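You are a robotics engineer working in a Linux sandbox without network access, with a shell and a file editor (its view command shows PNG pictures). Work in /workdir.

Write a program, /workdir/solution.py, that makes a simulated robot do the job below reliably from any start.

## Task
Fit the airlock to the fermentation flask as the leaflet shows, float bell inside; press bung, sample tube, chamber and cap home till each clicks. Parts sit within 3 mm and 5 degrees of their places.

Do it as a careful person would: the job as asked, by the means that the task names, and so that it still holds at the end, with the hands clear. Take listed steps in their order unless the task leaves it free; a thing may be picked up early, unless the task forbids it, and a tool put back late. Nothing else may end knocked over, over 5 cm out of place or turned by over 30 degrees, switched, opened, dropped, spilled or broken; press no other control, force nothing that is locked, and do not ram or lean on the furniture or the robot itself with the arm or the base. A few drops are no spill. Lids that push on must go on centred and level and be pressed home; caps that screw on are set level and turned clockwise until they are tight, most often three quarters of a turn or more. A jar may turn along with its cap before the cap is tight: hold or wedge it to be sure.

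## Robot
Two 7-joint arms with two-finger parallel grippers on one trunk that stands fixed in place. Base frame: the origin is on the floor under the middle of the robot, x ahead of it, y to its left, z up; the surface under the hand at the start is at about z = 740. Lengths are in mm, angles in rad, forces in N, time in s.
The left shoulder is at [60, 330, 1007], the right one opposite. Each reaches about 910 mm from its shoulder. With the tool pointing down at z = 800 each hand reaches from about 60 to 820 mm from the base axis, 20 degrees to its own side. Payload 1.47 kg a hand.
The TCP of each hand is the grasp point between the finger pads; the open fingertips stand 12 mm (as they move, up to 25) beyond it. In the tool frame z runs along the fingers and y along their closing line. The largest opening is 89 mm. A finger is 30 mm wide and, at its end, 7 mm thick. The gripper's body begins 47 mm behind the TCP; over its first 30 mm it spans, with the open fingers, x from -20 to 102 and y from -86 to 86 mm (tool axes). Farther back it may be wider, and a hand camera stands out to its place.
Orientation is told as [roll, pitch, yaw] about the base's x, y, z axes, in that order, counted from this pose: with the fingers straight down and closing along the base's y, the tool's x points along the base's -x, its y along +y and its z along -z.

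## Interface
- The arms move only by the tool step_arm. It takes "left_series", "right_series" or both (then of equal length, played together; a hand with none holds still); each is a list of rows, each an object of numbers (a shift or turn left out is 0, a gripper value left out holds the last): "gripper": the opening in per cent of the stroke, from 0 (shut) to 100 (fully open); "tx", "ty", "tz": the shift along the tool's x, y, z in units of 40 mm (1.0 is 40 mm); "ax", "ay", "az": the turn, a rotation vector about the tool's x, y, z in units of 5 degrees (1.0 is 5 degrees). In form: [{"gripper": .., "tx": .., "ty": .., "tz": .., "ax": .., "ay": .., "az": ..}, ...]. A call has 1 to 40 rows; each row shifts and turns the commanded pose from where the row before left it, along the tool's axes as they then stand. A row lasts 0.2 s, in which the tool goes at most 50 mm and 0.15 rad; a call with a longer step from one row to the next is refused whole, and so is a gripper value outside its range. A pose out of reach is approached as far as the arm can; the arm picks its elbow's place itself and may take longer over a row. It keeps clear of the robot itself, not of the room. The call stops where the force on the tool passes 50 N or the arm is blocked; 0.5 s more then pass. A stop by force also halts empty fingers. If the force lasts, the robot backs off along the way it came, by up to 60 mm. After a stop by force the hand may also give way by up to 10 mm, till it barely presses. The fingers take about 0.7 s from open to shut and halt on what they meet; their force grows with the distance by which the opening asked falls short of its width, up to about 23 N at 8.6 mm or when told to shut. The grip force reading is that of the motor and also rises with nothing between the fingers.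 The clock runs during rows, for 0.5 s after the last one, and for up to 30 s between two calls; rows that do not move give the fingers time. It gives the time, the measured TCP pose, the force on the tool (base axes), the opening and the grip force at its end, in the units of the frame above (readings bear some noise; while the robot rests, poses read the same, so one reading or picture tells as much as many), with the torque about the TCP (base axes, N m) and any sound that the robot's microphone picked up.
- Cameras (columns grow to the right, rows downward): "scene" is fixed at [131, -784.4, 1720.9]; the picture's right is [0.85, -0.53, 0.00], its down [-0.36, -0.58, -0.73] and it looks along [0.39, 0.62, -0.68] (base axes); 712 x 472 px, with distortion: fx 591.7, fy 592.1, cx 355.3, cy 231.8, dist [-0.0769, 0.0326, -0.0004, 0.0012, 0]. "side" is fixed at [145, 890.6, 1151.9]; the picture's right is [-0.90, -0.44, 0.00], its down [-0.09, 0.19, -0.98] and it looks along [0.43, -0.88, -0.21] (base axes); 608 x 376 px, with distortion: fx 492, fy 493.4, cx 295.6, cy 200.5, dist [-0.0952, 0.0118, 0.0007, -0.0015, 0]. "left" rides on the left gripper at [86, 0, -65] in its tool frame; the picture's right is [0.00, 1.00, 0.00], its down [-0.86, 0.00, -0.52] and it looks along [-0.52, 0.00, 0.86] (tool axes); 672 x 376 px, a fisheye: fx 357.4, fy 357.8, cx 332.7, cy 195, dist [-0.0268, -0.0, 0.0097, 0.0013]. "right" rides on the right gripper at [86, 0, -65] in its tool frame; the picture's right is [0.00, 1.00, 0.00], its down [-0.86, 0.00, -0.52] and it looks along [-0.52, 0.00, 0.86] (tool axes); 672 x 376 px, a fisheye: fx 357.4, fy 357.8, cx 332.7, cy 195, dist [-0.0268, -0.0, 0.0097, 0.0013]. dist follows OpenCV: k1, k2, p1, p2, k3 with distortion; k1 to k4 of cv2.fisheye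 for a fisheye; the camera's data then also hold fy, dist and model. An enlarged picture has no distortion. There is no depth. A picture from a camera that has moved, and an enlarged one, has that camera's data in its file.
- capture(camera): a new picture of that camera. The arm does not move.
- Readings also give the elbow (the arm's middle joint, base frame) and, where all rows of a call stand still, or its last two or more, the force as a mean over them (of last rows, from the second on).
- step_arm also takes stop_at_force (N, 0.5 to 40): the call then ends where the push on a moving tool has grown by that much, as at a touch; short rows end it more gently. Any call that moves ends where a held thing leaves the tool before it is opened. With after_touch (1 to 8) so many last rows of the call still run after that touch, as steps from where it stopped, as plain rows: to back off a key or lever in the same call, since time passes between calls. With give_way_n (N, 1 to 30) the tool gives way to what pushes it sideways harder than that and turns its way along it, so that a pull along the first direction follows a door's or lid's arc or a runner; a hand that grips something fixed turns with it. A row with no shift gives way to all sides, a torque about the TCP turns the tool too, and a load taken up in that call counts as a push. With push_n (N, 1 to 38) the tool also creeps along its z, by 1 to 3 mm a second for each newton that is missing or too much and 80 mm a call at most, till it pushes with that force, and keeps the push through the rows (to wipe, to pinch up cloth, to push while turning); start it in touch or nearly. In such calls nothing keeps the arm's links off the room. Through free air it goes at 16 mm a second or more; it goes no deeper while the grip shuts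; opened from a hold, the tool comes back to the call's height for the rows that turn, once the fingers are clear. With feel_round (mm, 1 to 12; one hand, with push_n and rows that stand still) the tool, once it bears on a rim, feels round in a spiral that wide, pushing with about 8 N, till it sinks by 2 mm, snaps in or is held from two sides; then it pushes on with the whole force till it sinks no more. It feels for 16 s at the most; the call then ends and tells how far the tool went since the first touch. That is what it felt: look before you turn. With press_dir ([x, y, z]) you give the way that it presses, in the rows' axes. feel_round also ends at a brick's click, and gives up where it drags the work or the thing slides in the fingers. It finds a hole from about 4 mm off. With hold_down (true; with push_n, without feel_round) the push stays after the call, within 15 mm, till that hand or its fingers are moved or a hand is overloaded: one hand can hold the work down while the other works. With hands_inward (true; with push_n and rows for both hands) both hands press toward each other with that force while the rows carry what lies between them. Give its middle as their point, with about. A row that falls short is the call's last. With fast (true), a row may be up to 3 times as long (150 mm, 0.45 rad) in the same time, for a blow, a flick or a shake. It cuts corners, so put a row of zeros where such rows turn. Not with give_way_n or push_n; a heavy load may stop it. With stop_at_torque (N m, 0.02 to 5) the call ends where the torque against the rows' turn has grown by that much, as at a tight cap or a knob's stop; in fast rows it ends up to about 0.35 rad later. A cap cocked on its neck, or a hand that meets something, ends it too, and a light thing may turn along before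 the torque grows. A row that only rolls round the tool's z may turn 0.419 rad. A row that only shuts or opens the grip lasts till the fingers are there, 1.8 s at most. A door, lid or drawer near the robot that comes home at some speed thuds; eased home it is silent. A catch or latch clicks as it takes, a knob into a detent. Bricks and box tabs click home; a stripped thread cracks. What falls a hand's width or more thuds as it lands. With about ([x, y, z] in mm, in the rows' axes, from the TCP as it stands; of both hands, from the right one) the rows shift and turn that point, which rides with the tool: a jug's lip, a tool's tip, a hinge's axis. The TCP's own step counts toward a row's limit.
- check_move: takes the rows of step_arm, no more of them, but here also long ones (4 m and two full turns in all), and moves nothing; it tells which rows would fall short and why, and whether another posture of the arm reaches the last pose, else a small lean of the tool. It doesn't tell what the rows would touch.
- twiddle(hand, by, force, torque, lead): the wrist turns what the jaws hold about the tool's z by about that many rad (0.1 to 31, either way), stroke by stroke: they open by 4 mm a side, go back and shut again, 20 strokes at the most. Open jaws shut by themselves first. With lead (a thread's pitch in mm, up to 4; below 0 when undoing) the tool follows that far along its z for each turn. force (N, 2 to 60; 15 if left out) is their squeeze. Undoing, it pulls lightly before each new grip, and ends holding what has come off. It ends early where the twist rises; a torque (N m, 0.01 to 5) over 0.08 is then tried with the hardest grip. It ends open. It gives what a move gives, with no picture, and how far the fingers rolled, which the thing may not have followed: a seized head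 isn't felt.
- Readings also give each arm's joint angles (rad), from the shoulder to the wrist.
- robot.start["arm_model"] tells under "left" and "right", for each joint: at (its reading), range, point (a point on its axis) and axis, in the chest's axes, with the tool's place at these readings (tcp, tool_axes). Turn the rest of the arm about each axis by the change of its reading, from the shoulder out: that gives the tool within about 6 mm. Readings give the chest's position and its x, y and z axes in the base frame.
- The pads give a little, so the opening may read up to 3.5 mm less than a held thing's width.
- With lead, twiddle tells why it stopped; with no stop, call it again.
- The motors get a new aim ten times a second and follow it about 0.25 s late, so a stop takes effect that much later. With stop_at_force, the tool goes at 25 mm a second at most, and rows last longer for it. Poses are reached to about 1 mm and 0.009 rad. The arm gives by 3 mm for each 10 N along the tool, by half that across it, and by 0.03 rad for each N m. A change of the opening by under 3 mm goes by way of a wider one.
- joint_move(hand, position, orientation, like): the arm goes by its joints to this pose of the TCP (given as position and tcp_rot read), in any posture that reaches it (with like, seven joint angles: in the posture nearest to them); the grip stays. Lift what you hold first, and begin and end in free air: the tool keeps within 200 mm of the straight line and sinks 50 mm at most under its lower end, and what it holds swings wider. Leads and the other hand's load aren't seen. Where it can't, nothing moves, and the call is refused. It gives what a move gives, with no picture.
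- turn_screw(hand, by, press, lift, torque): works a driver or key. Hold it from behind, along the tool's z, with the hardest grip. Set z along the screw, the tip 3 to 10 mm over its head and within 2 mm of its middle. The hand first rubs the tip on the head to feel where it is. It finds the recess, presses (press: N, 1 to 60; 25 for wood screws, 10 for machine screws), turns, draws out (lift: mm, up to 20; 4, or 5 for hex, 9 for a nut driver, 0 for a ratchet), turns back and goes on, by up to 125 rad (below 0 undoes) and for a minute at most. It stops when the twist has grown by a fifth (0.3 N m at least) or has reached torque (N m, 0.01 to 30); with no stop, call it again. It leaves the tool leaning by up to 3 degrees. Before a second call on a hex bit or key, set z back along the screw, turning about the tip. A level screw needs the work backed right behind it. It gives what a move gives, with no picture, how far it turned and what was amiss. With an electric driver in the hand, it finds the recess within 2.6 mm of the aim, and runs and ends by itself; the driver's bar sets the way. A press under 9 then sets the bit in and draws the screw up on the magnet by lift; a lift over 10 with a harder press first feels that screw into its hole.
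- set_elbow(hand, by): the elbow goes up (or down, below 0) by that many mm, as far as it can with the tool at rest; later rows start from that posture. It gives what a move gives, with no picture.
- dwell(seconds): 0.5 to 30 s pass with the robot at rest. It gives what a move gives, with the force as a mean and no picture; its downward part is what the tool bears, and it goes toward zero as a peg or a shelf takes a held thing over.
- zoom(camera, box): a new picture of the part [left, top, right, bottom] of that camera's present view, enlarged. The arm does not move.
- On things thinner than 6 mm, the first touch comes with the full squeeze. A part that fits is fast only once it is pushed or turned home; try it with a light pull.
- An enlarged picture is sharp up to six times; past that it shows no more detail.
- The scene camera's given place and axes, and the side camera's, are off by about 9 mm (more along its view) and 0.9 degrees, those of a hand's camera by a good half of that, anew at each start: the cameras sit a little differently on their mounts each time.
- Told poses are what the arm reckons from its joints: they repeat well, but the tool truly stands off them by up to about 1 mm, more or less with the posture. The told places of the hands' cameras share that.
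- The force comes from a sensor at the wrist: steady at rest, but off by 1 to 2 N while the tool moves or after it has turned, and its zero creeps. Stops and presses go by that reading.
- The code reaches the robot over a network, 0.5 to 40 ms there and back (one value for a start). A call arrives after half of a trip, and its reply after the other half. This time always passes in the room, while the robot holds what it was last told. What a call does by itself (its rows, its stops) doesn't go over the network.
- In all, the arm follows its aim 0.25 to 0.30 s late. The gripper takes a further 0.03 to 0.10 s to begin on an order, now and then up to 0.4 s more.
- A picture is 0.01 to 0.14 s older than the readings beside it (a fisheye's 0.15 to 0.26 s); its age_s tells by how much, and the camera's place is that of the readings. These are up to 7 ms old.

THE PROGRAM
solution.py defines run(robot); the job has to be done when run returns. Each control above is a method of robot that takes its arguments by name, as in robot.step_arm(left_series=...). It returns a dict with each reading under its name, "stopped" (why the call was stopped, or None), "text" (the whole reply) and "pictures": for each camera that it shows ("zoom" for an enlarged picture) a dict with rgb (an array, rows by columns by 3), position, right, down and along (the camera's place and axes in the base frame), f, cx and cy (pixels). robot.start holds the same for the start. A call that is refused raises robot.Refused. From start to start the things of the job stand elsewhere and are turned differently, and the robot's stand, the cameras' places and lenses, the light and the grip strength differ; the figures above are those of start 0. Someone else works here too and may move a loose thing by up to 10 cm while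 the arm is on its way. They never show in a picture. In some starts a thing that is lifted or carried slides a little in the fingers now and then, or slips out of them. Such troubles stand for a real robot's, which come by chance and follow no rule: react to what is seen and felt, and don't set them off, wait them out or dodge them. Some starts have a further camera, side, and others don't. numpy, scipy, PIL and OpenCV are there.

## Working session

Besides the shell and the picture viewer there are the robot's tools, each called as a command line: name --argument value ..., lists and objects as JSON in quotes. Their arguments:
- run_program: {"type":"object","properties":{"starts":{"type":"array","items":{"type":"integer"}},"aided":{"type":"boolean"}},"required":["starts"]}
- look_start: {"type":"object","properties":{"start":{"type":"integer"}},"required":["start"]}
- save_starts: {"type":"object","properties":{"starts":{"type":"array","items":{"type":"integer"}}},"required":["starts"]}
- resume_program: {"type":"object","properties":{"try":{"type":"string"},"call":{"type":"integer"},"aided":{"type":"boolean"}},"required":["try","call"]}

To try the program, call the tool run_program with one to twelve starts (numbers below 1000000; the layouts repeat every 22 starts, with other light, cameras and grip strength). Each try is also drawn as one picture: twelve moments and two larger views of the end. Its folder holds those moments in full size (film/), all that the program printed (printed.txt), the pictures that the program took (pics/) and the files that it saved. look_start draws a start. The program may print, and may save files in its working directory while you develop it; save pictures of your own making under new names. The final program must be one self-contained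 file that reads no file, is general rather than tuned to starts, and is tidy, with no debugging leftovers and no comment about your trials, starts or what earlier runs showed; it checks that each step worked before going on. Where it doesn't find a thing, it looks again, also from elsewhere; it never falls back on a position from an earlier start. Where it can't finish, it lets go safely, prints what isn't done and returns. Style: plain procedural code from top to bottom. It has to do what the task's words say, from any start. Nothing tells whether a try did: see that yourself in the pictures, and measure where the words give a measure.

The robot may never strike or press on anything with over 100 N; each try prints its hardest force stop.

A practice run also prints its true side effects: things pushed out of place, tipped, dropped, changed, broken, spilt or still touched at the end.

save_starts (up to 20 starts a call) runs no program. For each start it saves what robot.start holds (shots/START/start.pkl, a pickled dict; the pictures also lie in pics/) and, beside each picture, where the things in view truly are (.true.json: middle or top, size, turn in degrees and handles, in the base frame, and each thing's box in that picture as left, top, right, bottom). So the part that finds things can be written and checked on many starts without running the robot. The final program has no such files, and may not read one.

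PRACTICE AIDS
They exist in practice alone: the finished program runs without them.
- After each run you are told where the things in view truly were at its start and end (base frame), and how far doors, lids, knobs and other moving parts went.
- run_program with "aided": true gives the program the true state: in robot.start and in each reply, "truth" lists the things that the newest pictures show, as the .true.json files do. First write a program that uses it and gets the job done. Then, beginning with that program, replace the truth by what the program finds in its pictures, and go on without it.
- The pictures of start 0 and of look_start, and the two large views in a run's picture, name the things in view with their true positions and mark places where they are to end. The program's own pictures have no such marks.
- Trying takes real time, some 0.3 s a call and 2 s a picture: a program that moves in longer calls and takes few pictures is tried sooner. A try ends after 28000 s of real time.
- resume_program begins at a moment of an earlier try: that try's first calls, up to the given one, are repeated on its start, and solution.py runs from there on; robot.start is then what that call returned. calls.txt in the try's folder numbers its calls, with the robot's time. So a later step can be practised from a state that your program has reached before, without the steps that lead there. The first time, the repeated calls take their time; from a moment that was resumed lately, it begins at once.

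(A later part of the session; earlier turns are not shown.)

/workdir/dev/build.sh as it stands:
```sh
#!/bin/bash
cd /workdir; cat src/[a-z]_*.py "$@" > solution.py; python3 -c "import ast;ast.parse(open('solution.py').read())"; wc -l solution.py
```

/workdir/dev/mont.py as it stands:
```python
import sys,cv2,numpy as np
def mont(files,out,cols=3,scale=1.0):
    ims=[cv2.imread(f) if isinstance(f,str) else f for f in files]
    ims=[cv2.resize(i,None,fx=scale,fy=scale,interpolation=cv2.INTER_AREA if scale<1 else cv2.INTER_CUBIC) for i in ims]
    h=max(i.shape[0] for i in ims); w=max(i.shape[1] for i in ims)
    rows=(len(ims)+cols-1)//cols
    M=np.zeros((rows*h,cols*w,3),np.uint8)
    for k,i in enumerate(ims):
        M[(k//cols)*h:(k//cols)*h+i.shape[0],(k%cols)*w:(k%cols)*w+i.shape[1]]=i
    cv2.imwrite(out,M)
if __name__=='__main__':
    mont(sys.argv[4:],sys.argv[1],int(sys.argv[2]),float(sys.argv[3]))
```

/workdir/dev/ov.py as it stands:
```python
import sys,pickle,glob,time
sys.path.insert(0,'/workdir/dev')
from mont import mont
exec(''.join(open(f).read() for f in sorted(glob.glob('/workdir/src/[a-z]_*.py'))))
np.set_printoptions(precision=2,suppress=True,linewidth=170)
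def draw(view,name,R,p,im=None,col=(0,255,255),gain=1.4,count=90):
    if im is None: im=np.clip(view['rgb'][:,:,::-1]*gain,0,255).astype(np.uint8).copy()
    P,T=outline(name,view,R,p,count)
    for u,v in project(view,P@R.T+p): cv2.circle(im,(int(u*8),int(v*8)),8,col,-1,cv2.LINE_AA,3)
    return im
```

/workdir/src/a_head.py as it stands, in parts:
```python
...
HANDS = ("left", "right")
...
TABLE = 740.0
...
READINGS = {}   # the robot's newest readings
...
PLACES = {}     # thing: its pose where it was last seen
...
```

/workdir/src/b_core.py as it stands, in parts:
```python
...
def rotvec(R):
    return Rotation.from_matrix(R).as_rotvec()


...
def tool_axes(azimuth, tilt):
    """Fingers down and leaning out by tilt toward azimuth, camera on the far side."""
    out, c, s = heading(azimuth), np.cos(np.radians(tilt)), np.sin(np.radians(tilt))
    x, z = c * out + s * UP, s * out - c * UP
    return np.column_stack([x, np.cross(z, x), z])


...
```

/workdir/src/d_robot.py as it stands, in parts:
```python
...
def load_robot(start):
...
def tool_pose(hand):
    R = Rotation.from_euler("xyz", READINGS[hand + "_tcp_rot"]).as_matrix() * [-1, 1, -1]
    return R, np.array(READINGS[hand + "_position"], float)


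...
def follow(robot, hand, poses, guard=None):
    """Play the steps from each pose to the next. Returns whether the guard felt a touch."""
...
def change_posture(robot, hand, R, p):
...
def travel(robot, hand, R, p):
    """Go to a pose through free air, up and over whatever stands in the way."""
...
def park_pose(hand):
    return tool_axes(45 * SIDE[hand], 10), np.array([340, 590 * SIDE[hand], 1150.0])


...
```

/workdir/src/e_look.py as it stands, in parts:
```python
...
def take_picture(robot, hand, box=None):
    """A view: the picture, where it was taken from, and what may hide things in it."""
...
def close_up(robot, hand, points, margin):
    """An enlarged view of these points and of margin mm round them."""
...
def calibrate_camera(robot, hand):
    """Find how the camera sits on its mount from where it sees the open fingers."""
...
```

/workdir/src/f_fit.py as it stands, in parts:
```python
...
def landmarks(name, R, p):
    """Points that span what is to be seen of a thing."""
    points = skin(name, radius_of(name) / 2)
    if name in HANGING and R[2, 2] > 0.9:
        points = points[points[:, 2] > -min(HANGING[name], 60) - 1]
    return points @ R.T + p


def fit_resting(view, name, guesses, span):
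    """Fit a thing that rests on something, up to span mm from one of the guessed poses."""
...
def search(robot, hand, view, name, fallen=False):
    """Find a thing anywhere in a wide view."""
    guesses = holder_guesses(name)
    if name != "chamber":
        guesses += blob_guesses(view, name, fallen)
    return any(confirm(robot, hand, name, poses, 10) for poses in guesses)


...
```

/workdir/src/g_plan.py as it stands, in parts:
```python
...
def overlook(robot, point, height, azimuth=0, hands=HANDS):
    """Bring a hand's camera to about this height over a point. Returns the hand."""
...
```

View /workdir/dev/m.png

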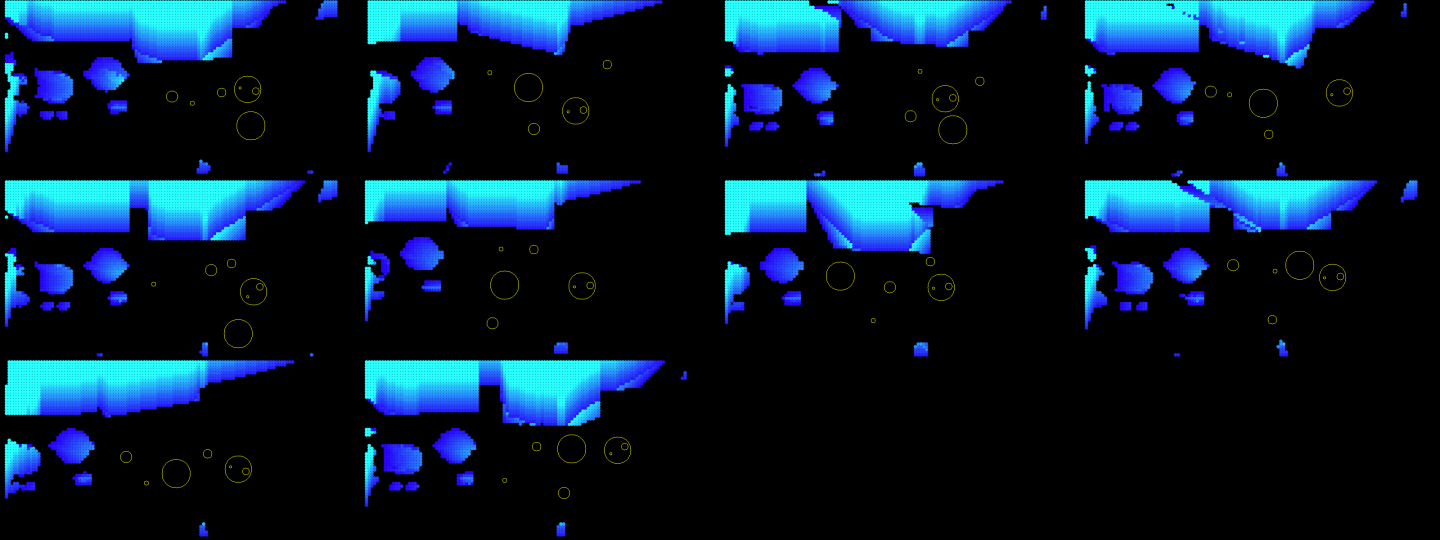

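run_program --starts '[0,1,2]' --aided true

```text
start 0: the program ran to its end; ended at 108 s after 94 calls; force stops 0; side effects: lock tube is still touched; picture: runs/012_start0/film.png
truly, at the start (base frame, mm): fermentation flask middle [541.0, -215.0, 822.0], turned 152.0 degrees; float bell middle [642.0, 46.0, 757.0], turned 11.0 degrees; silicone bung middle [671.0, 136.0, 756.0], turned 34.0 degrees; sample tube middle [709.0, -167.0, 825.0], turned -100.0 degrees; airlock chamber middle [696.0, -236.0, 909.0], turned -100.0 degrees; airlock cap middle [689.0, -84.0, 746.0], turned -94.0 degrees; clamp nut middle [590.0, 615.0, 748.0], turned 0.0 degrees; gas sachet middle [625.0, 380.0, 792.0], turned -90.0 degrees; culture dish middle [615.0, 510.0, 747.0], turned -75.0 degrees; sachet stand middle [625.0, 380.0, 755.0], turned -90.0 degrees; tube stand middle [703.0, -201.0, 807.0], turned -100.0 degrees; anaerobic jar middle [710.0, 650.0, 809.0], turned -90.0 degrees
truly, at the end (base frame, mm): fermentation flask middle [541.0, -215.0, 822.0], turned 152.0 degrees; float bell middle [642.0, 46.0, 757.0], turned 11.0 degrees; silicone bung middle [541.0, -215.0, 905.0], turned 0.0 degrees; sample tube middle [528.0, -214.0, 1001.0], turned -23.0 degrees; airlock chamber middle [696.0, -235.0, 909.0], turned -100.0 degrees; airlock cap middle [689.0, -84.0, 746.0], turned -94.0 degrees; tube stand middle [702.0, -201.0, 807.0], turned -100.0 degrees
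t cpu 1.6
[99|80]    fit31 tube 0.88 n329 [ 483.7 -225.3 1098.7] d[-0.3 -0.2 -0.5] tilt 0.6 err [-0.8  0.3  0.7] tilt 1 cpu 0.2
[99|81]    fit32 flask 1.00 n156 [ 539.6 -213.6  904.2] d[-0.2  0.3 -0.1] tilt 0.0 err [-1.4  1.4 -0.3] tilt 0 cpu 0.1
[99|82]    fit33 bung 0.95 n178 [ 540.1 -213.9  920.8] d[ 0.1  0.1 -0.3] tilt 0.1 err [-0.9  1.1 -0.2] tilt 0 cpu 0.5
[103|83]       top [ 527.8 -212.8 1072.5] F [ 0.   0.  -0.1] 12.3
[103|84]    fit34 tube 0.94 n329 [ 527.8 -211.9 1072.7] d[0.1 0.  0. ] tilt 0.2 err [-0.   0.2  0.7] tilt 0 cpu 0.1
[103|84]    fit35 bung 0.95 n195 [ 540.3 -213.9  921. ] d[ 0.3 -0.   0.2] tilt 0.1 err [-0.7  1.1 -0. ] tilt 0 cpu 0.1
[104|85]       top [ 527.5 -214.5 1073.5] F [ 0.3  0.1 -0.3] 12.3
[104|86]    fit36 tube 0.87 n332 [ 527.5 -213.7 1073.2] d[-0.2 -0.1 -0.3] tilt 0.6 err [0.2 0.6 0.2] tilt 0 cpu 0.1
[104|86]    fit37 bung 0.88 n196 [ 540.5 -214.7  920.7] d[ 0.1 -0.8 -0.2] tilt 0.1 err [-0.5  0.4 -0.3] tilt 0 cpu 0.1
[105|87]       top [ 527.5 -214.2 1073. ] F [-0.3 -0.4  0.1] 12.3
[105|88]    fit38 tube 0.84 n337 [ 527.4 -213.  1073.2] d[-0.  -0.  -0.2] tilt 0.1 err [0.4 0.8 0.2] tilt 1 cpu 0.1
[105|88]    fit39 bung 0.95 n198 [ 539.3 -214.4  920.7] d[-1.2  0.3 -0. ] tilt 0.1 err [-1.7  0.7 -0.3] tilt 0 cpu 0.1
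[106|89]       top [ 527.5 -214.3 1071.9] F [-0.1 -0.1  0. ] 12.3
[106|90]    fit40 tube 0.83 n339 [ 527.7 -213.3 1072. ] d[-0.   0.  -0.1] tilt 0.7 err [0.6 0.8 0.1] tilt 1 cpu 0.2
[106|90]    fit41 bung 0.88 n197 [ 540.  -213.9  920.6] d[ 0.7  0.4 -0.1] tilt 0.1 err [-1.   1.1 -0.4] tilt 0 cpu 0.1
[107|91]       top [ 527.  -213.9 1073. ] F [ 0.3  0.3 -0.3] 12.3
[107|92]    fit42 tube 0.91 n329 [ 527.7 -212.9 1074.3] d[0.6 0.1 0.9] tilt 1.1 err [-0.7  0.1  0.3] tilt 1 cpu 0.1
[107|92]    fit43 bung 0.94 n203 [ 540.2 -214.3  920.6] d[ 0.3 -0.3 -0. ] tilt 0.1 err [-0.8  0.8 -0.4] tilt 0 cpu 0.1
[108|93]       top [ 528.  -214.7 1072.8] F [ 0.  -0.1  0. ] 12.3
[108|94]    fit44 tube 0.87 n333 [ 527.8 -213.7 1072.8] d[-0.2 -0.1 -0.5] tilt 0.4 err [-0.7  0.4 -0.2] tilt 0 cpu 0.2
[108|94]    fit45 bung 0.93 n197 [ 540.4 -214.8  920.7] d[ 0.1 -0.5  0.1] tilt 0.1 err [-0.6  0.2 -0.3] tilt 0 cpu 0.2
[108|94] TROUBLE in line_up the tube does not line up with its seat
[108|94] TROUBLE in insert the tube does not line up with its seat
[108|94] TROUBLE in assemble the tube does not line up with its seat
Not done: tube, chamber, bell, cap - the tube does not line up with its seat
[108|94] END ['bung'] cpu 12
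RESULT ['bung']

start 1: the program ran to its end; ended at 108 s after 90 calls; force stops 0; side effects: lock tube is still touched; picture: runs/012_start1/film.png
truly, at the start (base frame, mm): fermentation flask middle [712.0, 152.0, 822.0], turned 119.0 degrees; float bell middle [777.0, 324.0, 757.0], turned 44.0 degrees; silicone bung middle [528.0, 127.0, 756.0], turned 102.0 degrees; sample tube middle [603.0, -24.0, 825.0], turned -83.0 degrees; airlock chamber middle [611.0, -93.0, 909.0], turned -83.0 degrees; airlock cap middle [814.0, -198.0, 746.0], turned -171.0 degrees
truly, at the end (base frame, mm): fermentation flask middle [712.0, 152.0, 822.0], turned 119.0 degrees; float bell middle [777.0, 324.0, 757.0], turned 44.0 degrees; silicone bung middle [712.0, 152.0, 905.0], turned 75.0 degrees; sample tube middle [706.0, 140.0, 1000.0], turned -53.0 degrees; airlock chamber middle [611.0, -93.0, 909.0], turned -83.0 degrees; airlock cap middle [814.0, -198.0, 746.0], turned -171.0 degrees; tube stand middle [607.0, -58.0, 807.0], turned -83.0 degrees; airlock leaflet middle [1005.0, 183.0, 873.0], turned -104.0 degrees
 pick ['tube'] -> left cpu 1.7
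[99|76]    fit28 tube 0.88 n338 [ 663.4  151.4 1098.4] d[-0. -0.  0.] tilt 0.1 err [-0.7 -0.7 -0.6] tilt 0 cpu 0.2
[99|77]    fit29 flask 0.70 n142 [710.1 150.8 903.5] d[-0.5 -0.1 -0.1] tilt 0.0 err [-1.9 -1.2 -1. ] tilt 0 cpu 0.1
[99|78]    fit30 bung 0.83 n178 [710.5 151.2 920. ] d[-0.  -0.7 -0.2] tilt 0.3 err [-1.5 -0.9 -1. ] tilt 0 cpu 0.5
[103|79]       top [ 707.1  139.1 1072.4] F [ 0.7 -0.6 -0.3] 12.2
[103|80]    fit31 tube 0.79 n343 [ 706.5  139.3 1071.1] d[-0.5  0.2 -0.8] tilt 1.0 err [-0.3 -0.8 -0.9] tilt 1 cpu 0.2
[103|80]    fit32 bung 0.79 n195 [710.8 151.  919.7] d[ 0.3 -0.2 -0.3] tilt 0.3 err [-1.2 -1.1 -1.3] tilt 0 cpu 0.2
[104|81]       top [ 708.   138.7 1071.1] F [-0.3  0.6 -0.8] 12.2
[104|82]    fit33 tube 0.74 n343 [ 707.3  138.7 1070.6] d[-0.1  0.  -0.3] tilt 0.1 err [-0.6 -0.5 -1.4] tilt 1 cpu 0.1
[104|82]    fit34 bung 0.83 n198 [710.3 151.2 919.8] d[-0.5  0.2  0. ] tilt 0.4 err [-1.6 -0.9 -1.2] tilt 0 cpu 0.1
[105|83]       top [ 706.   139.6 1071.8] F [-0.1  0.1  0.1] 12.2
[105|84]    fit35 tube 0.70 n355 [ 704.9  139.7 1070.2] d[-1.1  0.3 -1.3] tilt 1.7 err [-0.1 -1.  -2.7] tilt 1 cpu 0.2
[105|84]    fit36 bung 0.89 n192 [709.9 151.3 919.6] d[-0.4  0.1 -0.1] tilt 0.6 err [-2.  -0.8 -1.4] tilt 0 cpu 0.1
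[106|85]       top [ 706.9  138.5 1071.8] F [-0.3 -0.6 -0.1] 12.2
[106|86]    fit37 tube 0.87 n338 [ 708.   137.7 1073.4] d[ 1.7 -0.5  2. ] tilt 2.9 err [-1.3 -0.7 -1.5] tilt 3 cpu 0.2
[106|86]    fit38 bung 0.91 n217 [709.1 150.8 919.6] d[-0.7 -0.5 -0. ] tilt 0.6 err [-2.7 -1.3 -1.4] tilt 0 cpu 0.1
[107|87]       top [ 705.8  139.6 1072.1] F [ 0.1 -0.5 -0.6] 12.2
[107|88]    fit39 tube 0.78 n345 [ 705.2  139.4 1071.8] d[ 0. -0.  0.] tilt 1.4 err [-0.1 -1.2 -1.2] tilt 0 cpu 0.2
[107|88]    fit40 bung 0.82 n196 [709.8 151.2 919.4] d[ 0.7  0.5 -0.2] tilt 0.6 err [-2.  -0.9 -1.6] tilt 0 cpu 0.1
[108|89]       top [ 706.3  139.2 1070.8] F [0.4 0.2 0.4] 12.2
[108|90]    fit41 tube 0.79 n344 [ 705.5  139.  1070.4] d[-0.1  0.1 -0.3] tilt 0.5 err [-0.9 -0.5 -1.6] tilt 1 cpu 0.1
[108|90]    fit42 bung 0.87 n203 [710.2 152.2 919.6] d[0.4 0.9 0.1] tilt 0.7 err [-1.7  0.1 -1.4] tilt 0 cpu 0.1
[108|90] TROUBLE in line_up the tube does not line up with its seat
[108|90] TROUBLE in insert the tube does not line up with its seat
[108|90] TROUBLE in assemble the tube does not line up with its seat
Not done: tube, chamber, bell, cap - the tube does not line up with its seat
[108|90] END ['bung'] cpu 13
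RESULT ['bung']

start 2: the program ran to its end; ended at 52 s after 41 calls; force stops 0; side effects: none; picture: runs/012_start2/film.png
truly, at the start (base frame, mm): fermentation flask middle [417.0, -159.0, 822.0], turned 13.0 degrees; float bell middle [637.0, 217.0, 757.0], turned 180.0 degrees; silicone bung middle [700.0, -38.0, 756.0], turned 82.0 degrees; sample tube middle [582.0, -200.0, 825.0], turned -52.0 degrees; airlock chamber middle [625.0, -255.0, 909.0], turned -52.0 degrees; airlock cap middle [730.0, -128.0, 746.0], turned 139.0 degrees; tube stand middle [603.0, -227.0, 807.0], turned -52.0 degrees
truly, at the end (base frame, mm): fermentation flask middle [417.0, -159.0, 822.0], turned 13.0 degrees; float bell middle [637.0, 217.0, 757.0], turned 180.0 degrees; silicone bung middle [659.0, -44.0, 756.0], turned 118.0 degrees; sample tube middle [582.0, -200.0, 825.0], turned -52.0 degrees; airlock chamber middle [625.0, -255.0, 909.0], turned -52.0 degrees; airlock cap middle [730.0, -128.0, 746.0], turned 139.0 degrees; tube stand middle [603.0, -227.0, 807.0], turned -52.0 degrees; airlock leaflet middle [933.0, 25.0, 873.0], turned -90.0 degrees; clamp nut middle [540.0, 615.0, 748.0], turned 0.0 degrees
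[11|5] calibrate_camera ['left'] ->  cpu 0.3
[11|7]    fit1 stand 0.90 n296 [ 602.2 -231.6  874.8] d[ 0.5 -2.3 -0.2] tilt 0.0  cpu 0.1
[11|8]    fit2 bung 0.87 n251 [700.  -40.6 771.9] d[-0.7 -0.1 -0.1] tilt 0.1 err [ 0.  -2.5 -0.1] tilt 0 cpu 0.3
[11|9]    fit3 tube 0.94 n609 [ 580.6 -203.8  896.8] d[-0.1  0.1 -0. ] tilt 0.1 err [-1.3 -3.8 -0.2] tilt 0 cpu 0.1
[11|10]    fit4 bell 0.87 n240 [636.4 214.7 775. ] d[ 0.2 -1.   0. ] tilt 0.2 err [-0.6 -2.4  0.5] tilt 0 cpu 0.1
[11|11]    fit5 cap 0.91 n241 [ 729.6 -131.1  753. ] d[-1.2 -0.3  0. ] tilt 0.1 err [-0.4 -3.1  0.5] tilt 0 cpu 0.1
[15|14]    fit6 flask 0.88 n230 [ 415.9 -161.   905. ] d[-2.  -7.2  0. ] tilt 0.0 err [-1.1 -2.   0.5] tilt 0 cpu 0.1
[26|21] calibrate_camera ['right'] ->  cpu 0.2
[26|23]    fit7 chamber 0.83 n531 [ 624.1 -254.2  960.8] d[ 0.5  5.1 -0. ] tilt 0.2 err [-1.1  0.9 -0.2] tilt 0 cpu 0.2
[31|27] find [] ->  cpu 0.0
[31|27] survey [] ->  cpu 2.2
[31|27] plan_grasp ['bung'] -> ('right', np.int64(30), 10) cpu 0.8
[37|30]    fit8 bung 0.94 n225 [699.8 -37.8 771.7] d[-0.2  2.8 -0.2] tilt 0.3 err [-0.1  0.2 -0.3] tilt 0 cpu 0.9
[40|32]    fit9 bung 0.80 n226 [700.  -37.  773.1] d[0.1 0.8 1.4] tilt 0.1 err [0.  1.1 1.1] tilt 0 cpu 0.4
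[42|34]    fit10 bung 0.84 n238 [700.6 -37.3 773.7] d[ 0.6 -0.3  0.6] tilt 0.2 err [0.6 0.7 1.7] tilt 0 cpu 0.6
[50|39]       top [700.6 -37.2 824.2] F [-0.2  0.3 -0.6] 51.4
[50|40]    fit11 bung 0.78 n225 [699.7 -37.1 822.9] d[-1.1 -0.8 -1.7] tilt 0.4 err [-0.2  1.  -0.1] tilt 0 cpu 0.3
[50|40] pick ['bung'] -> right cpu 3.2
[52|41]    STOP stopped in row 8 (right hand): the held thing left the tool; the commanded pose is now the measured one [-0.3 -0.6  1. ] [ 0.4 -1.   2.8]
[52|41] TROUBLE in insert stopped in row 8 (right hand): the held thing left the tool; the commanded pose is now the measured one
[52|41] TROUBLE in assemble stopped in row 8 (right hand): the held thing left the tool; the commanded pose is now the measured one
Not done: bung, tube, chamber, bell, cap - stopped in row 8 (right hand): the held thing left the tool; the commanded pose is now the measured one
[52|41] END [] cpu 6
RESULT []
```

```bash
cd /workdir && grep -v 'fit' runs/012_start0/printed.txt | cut -c1-170 | head -50; python3 dev/mont.py dev/m.png 3 0.9 runs/012_start1/f0{27,35,37,38}_*.jpg runs/012_start0/f0{42,21}_*.jpg
```

```text
[11|5] calibrate_camera ['left'] ->  cpu 0.3
[25|20] calibrate_camera ['right'] ->  cpu 0.2
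[29|26] find [] ->  cpu 0.0
[29|26] survey [] ->  cpu 2.1
[29|26] plan_grasp ['bung'] -> ('right', np.int64(45), 20) cpu 0.7
[50|40]       top [671.6 136.4 823.2] F [-0.1  0.2 -0.8] 51.3
[50|41] pick ['bung'] -> right cpu 2.8
[57|45]       top [ 541.  -213.9  945.5] F [ 0.   0.1 -0.7] 50.7
[58|47]       top [ 539.1 -214.3  944.2] F [-0.1  0.  -0.7] 50.7
[59|49]       top [ 540.1 -213.4  944.4] F [ 0.1  0.  -0.9] 50.7
[60|51]       top [ 540.8 -215.   944.4] F [ 0.1  0.2 -0.7] 50.7
[61|53]       top [ 539.8 -214.3  945.1] F [ 0.2  0.1 -0.8] 50.7
[62|55]       top [ 540.  -214.5  943.6] F [ 0.   0.  -0.6] 50.7
[62|56] line_up ['right'] ->  cpu 1.5
[64|57]       top [ 540.2 -214.6  922.3] F [ 0.  -1.4  1.8] 50.7
[65|58]       top [ 540.2 -214.6  922.2] F [-0.9 -1.4  3.8] 50.7
[66|59]       top [ 540.5 -214.5  922.2] F [-1.9 -1.6  6.8] 50.7
[67|60]       top [ 540.6 -214.5  922.1] F [-1.2 -2.3  8.4] 50.7
[68|61]       top [ 540.7 -214.4  922.1] F [-2.8 -2.6 11.2] 50.7
[69|62]       top [ 540.8 -214.4  922. ] F [-3.7 -2.9 13. ] 50.7
[70|63]    HEARD snap
[70|63]       top [ 541.  -214.6  921. ] F [-4.5 -2.9 14.4] 50.7
[70|63] press_home ['right'] -> True cpu 0.0
[73|65] insert ['right'] -> right cpu 2.2
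[73|66] assemble ['bung'] ->  cpu 5.6
[73|66] plan_grasp ['tube'] -> ('right', np.int64(-60), 20) cpu 0.8
[94|77]       top [ 708.5 -165.1 1044.4] F [-0.1  0.  -0.3] 12.3
[94|78] pick ['tube'] -> right cpu 1.6
[103|83]       top [ 527.8 -212.8 1072.5] F [ 0.   0.  -0.1] 12.3
[104|85]       top [ 527.5 -214.5 1073.5] F [ 0.3  0.1 -0.3] 12.3
[105|87]       top [ 527.5 -214.2 1073. ] F [-0.3 -0.4  0.1] 12.3
[106|89]       top [ 527.5 -214.3 1071.9] F [-0.1 -0.1  0. ] 12.3
[107|91]       top [ 527.  -213.9 1073. ] F [ 0.3  0.3 -0.3] 12.3
[108|93]       top [ 528.  -214.7 1072.8] F [ 0.  -0.1  0. ] 12.3
[108|94] TROUBLE in line_up the tube does not line up with its seat
[108|94] TROUBLE in insert the tube does not line up with its seat
[108|94] TROUBLE in assemble the tube does not line up with its seat
Not done: tube, chamber, bell, cap - the tube does not line up with its seat
[108|94] END ['bung'] cpu 12
RESULT ['bung']
```

View /workdir/dev/m.png

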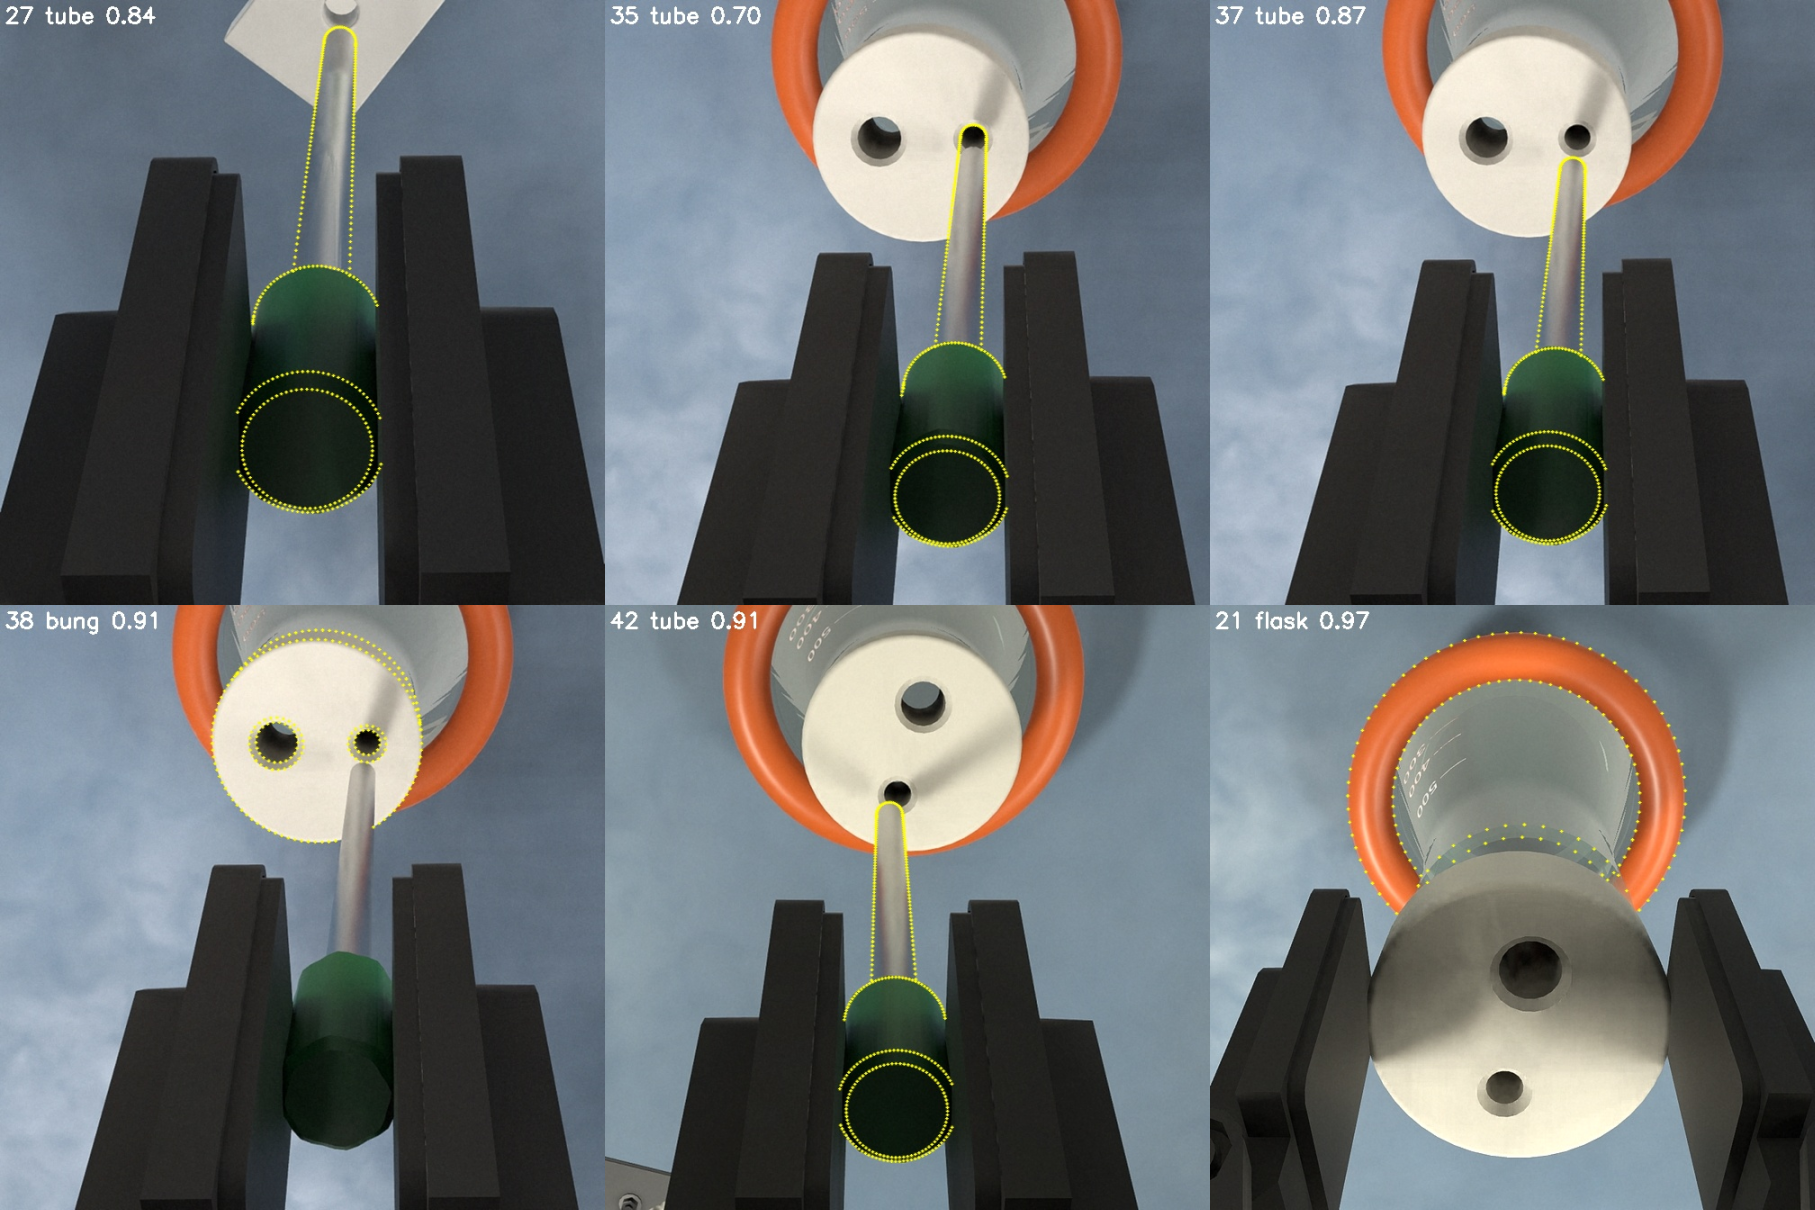

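```bash
cd /workdir && cat > dev/e3.py <<'EOF'

import pickle
def run(robot):
    load_robot(robot.start); h='right'
    for hh in HANDS: change_posture(robot,hh,*park_pose(hh))
    overlook(robot,np.array([620,-100,TABLE]),460,hands=[h]); calibrate_camera(robot,h); v=take_picture(robot,h)
    print(search(robot,h,v,'bung'),search(robot,h,v,'flask'),search(robot,h,v,'stand'))
    R=tool_axes(20,20); p=PLACES['bung'][1]+[0,0,170]; travel(robot,h,R,p)
    rng=np.random.default_rng(0); C=np.zeros(3); L=[]
    for i in range(24):
        d=rng.uniform(-1,1,3)*(0 if i%8==3 else 1 if i%2 else 6)
        follow(robot,h,[(R,p),(R,p+d)]); C=C+d
        a=tool_pose(h)
        v=close_up(robot,h,landmarks('bung',*PLACES['bung']),8); b=tool_pose(h)
        Rb,pb,s=fit_resting(v,'bung',[PLACES['bung']],3)
        L.append((C,a,b,v['tool'],(pb-v['tool'][1])@v['tool'][0],s,READINGS[h+'_joint angles']))
    pickle.dump((R,p,L),open('log.pkl','wb'))
EOF
dev/build.sh dev/e3.py
```

```text
1210 solution.py
```

run_program --starts '[2]' --aided true

```text
start 2: the program ran to its end; ended at 46 s after 58 calls; force stops 0; side effects: none; picture: runs/013_start2/film.png
truly, at the start (base frame, mm): fermentation flask middle [417.0, -159.0, 822.0], turned 13.0 degrees; float bell middle [637.0, 217.0, 757.0], turned 180.0 degrees; silicone bung middle [700.0, -38.0, 756.0], turned 82.0 degrees; sample tube middle [582.0, -200.0, 825.0], turned -52.0 degrees; airlock chamber middle [625.0, -255.0, 909.0], turned -52.0 degrees; airlock cap middle [730.0, -128.0, 746.0], turned 139.0 degrees; tube stand middle [603.0, -227.0, 807.0], turned -52.0 degrees
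truly, at the end (base frame, mm): fermentation flask middle [417.0, -159.0, 822.0], turned 13.0 degrees; float bell middle [637.0, 217.0, 757.0], turned 180.0 degrees; silicone bung middle [700.0, -38.0, 756.0], turned 82.0 degrees; sample tube middle [582.0, -200.0, 825.0], turned -52.0 degrees; airlock chamber middle [625.0, -255.0, 909.0], turned -52.0 degrees; airlock cap middle [730.0, -128.0, 746.0], turned 139.0 degrees; tube stand middle [603.0, -227.0, 807.0], turned -52.0 degrees; airlock leaflet middle [933.0, 25.0, 873.0], turned -90.0 degrees; clamp nut middle [540.0, 615.0, 748.0], turned 0.0 degrees
True True True
```

```bash
cd /workdir && python3 - <<'EOF'
exec(open('/workdir/dev/ov.py').read())
R,p,L=pickle.load(open('runs/013_start2/log.pkl','rb'))
def st(n,X): X=np.array(X); print(n,'std',X.std(0),'mean',X.mean(0))
st('cmd',[R@l[4]+p+l[0] for l in L]); st('read',[l[1][0]@l[4]+l[1][1] for l in L]); st('read2',[l[2][0]@l[4]+l[2][1] for l in L]); st('cam',[l[3][0]@l[4]+l[3][1] for l in L])
st('avg',[(l[3][0]@l[4]+l[3][1]+l[2][0]@l[4]+l[2][1])/2 for l in L])
st('read-cmd',[l[1][1]-p-l[0] for l in L]); st('rot mrad',[rotvec(l[1][0]@R.T)*1e3 for l in L]); st('cam-cmd',[l[3][1]-p-l[0] for l in L]); st('rot',[rotvec(l[3][0]@R.T)*1e3 for l in L])
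for l in L[:12]: print(R@l[4]+p+l[0],l[1][1]-p-l[0],l[2][1]-l[1][1],l[3][1]-l[1][1],rotvec(l[1][0]@R.T)*1e3,rotvec(l[3][0]@R.T)*1e3)
EOF
```

```text
cmd std [0.22 0.3  0.25] mean [698.29 -36.59 770.44]
read std [0.13 0.14 0.16] mean [699.09 -38.05 771.19]
read2 std [0.13 0.14 0.16] mean [699.09 -38.05 771.19]
cam std [0.18 0.19 0.1 ] mean [699.49 -37.3  771.7 ]
avg std [0.13 0.13 0.1 ] mean [699.29 -37.68 771.45]
read-cmd std [0.23 0.28 0.27] mean [ 0.63 -1.02  0.76]
rot mrad std [0.  0.  0.2] mean [-2.67 -0.9  -2.46]
cam-cmd std [0.24 0.29 0.24] mean [ 0.81 -0.    1.28]
rot std [0.21 0.23 0.2 ] mean [-4.24 -2.23 -2.83]
[698.18 -36.89 770.24] [ 0.77 -0.86  1.03] [0. 0. 0.] [0.25 0.93 0.32] [-2.67 -0.9  -2.5 ] [-4.49 -2.24 -2.49]
[698.14 -36.18 770.61] [ 0.64 -1.39  0.7 ] [0. 0. 0.] [0.25 0.93 0.42] [-2.67 -0.9  -2.5 ] [-4.74 -2.24 -2.89]
[697.74 -36.48 770.28] [ 1.16 -1.14  0.98] [0. 0. 0.] [0.12 0.99 0.42] [-2.67 -0.9  -2.5 ] [-4.05 -1.97 -2.88]
[697.93 -36.52 770.13] [ 1.06 -1.14  1.08] [0. 0. 0.] [0.14 0.98 0.51] [-2.67 -0.9  -2.5 ] [-4.16 -2.19 -2.8 ]
[698.2  -36.94 770.47] [ 0.67 -0.75  0.72] [0. 0. 0.] [0.43 0.91 0.51] [-2.67 -0.9  -2.5 ] [-3.8  -2.08 -2.7 ]
[698.46 -36.3  770.59] [ 0.32 -1.57  0.54] [0. 0. 0.] [0.18 0.96 0.69] [-2.67 -0.9  -2.5 ] [-4.46 -2.66 -2.91]
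[698.29 -36.43 770.26] [ 0.83 -1.15  1.3 ] [0. 0. 0.] [0.06 1.1  0.2 ] [-2.67 -0.9  -2.5 ] [-4.09 -2.41 -3.1 ]
[698.52 -36.31 770.28] [ 0.48 -1.29  0.8 ] [0. 0. 0.] [0.16 1.09 0.5 ] [-2.67 -0.9  -2.5 ] [-4.13 -2.45 -2.96]
[697.97 -36.95 770.58] [ 0.99 -0.69  0.84] [0. 0. 0.] [-0.03  1.3   0.29] [-2.67 -0.9  -2.5 ] [-3.9  -2.46 -2.79]
[698.13 -36.51 770.82] [ 0.73 -0.96  0.24] [0. 0. 0.] [0.22 0.88 0.63] [-2.67 -0.9  -2.5 ] [-4.22 -1.94 -2.9 ]
[698.38 -36.5  770.55] [ 0.47 -1.13  0.42] [0. 0. 0.] [0.33 1.16 0.83] [-2.67 -0.9  -2.5 ] [-4.33 -2.02 -2.74]
[698.35 -36.57 770.38] [ 0.47 -1.13  0.62] [0. 0. 0.] [0.26 1.17 0.81] [-2.67 -0.9  -2.5 ] [-4.22 -2.36 -2.69]
```

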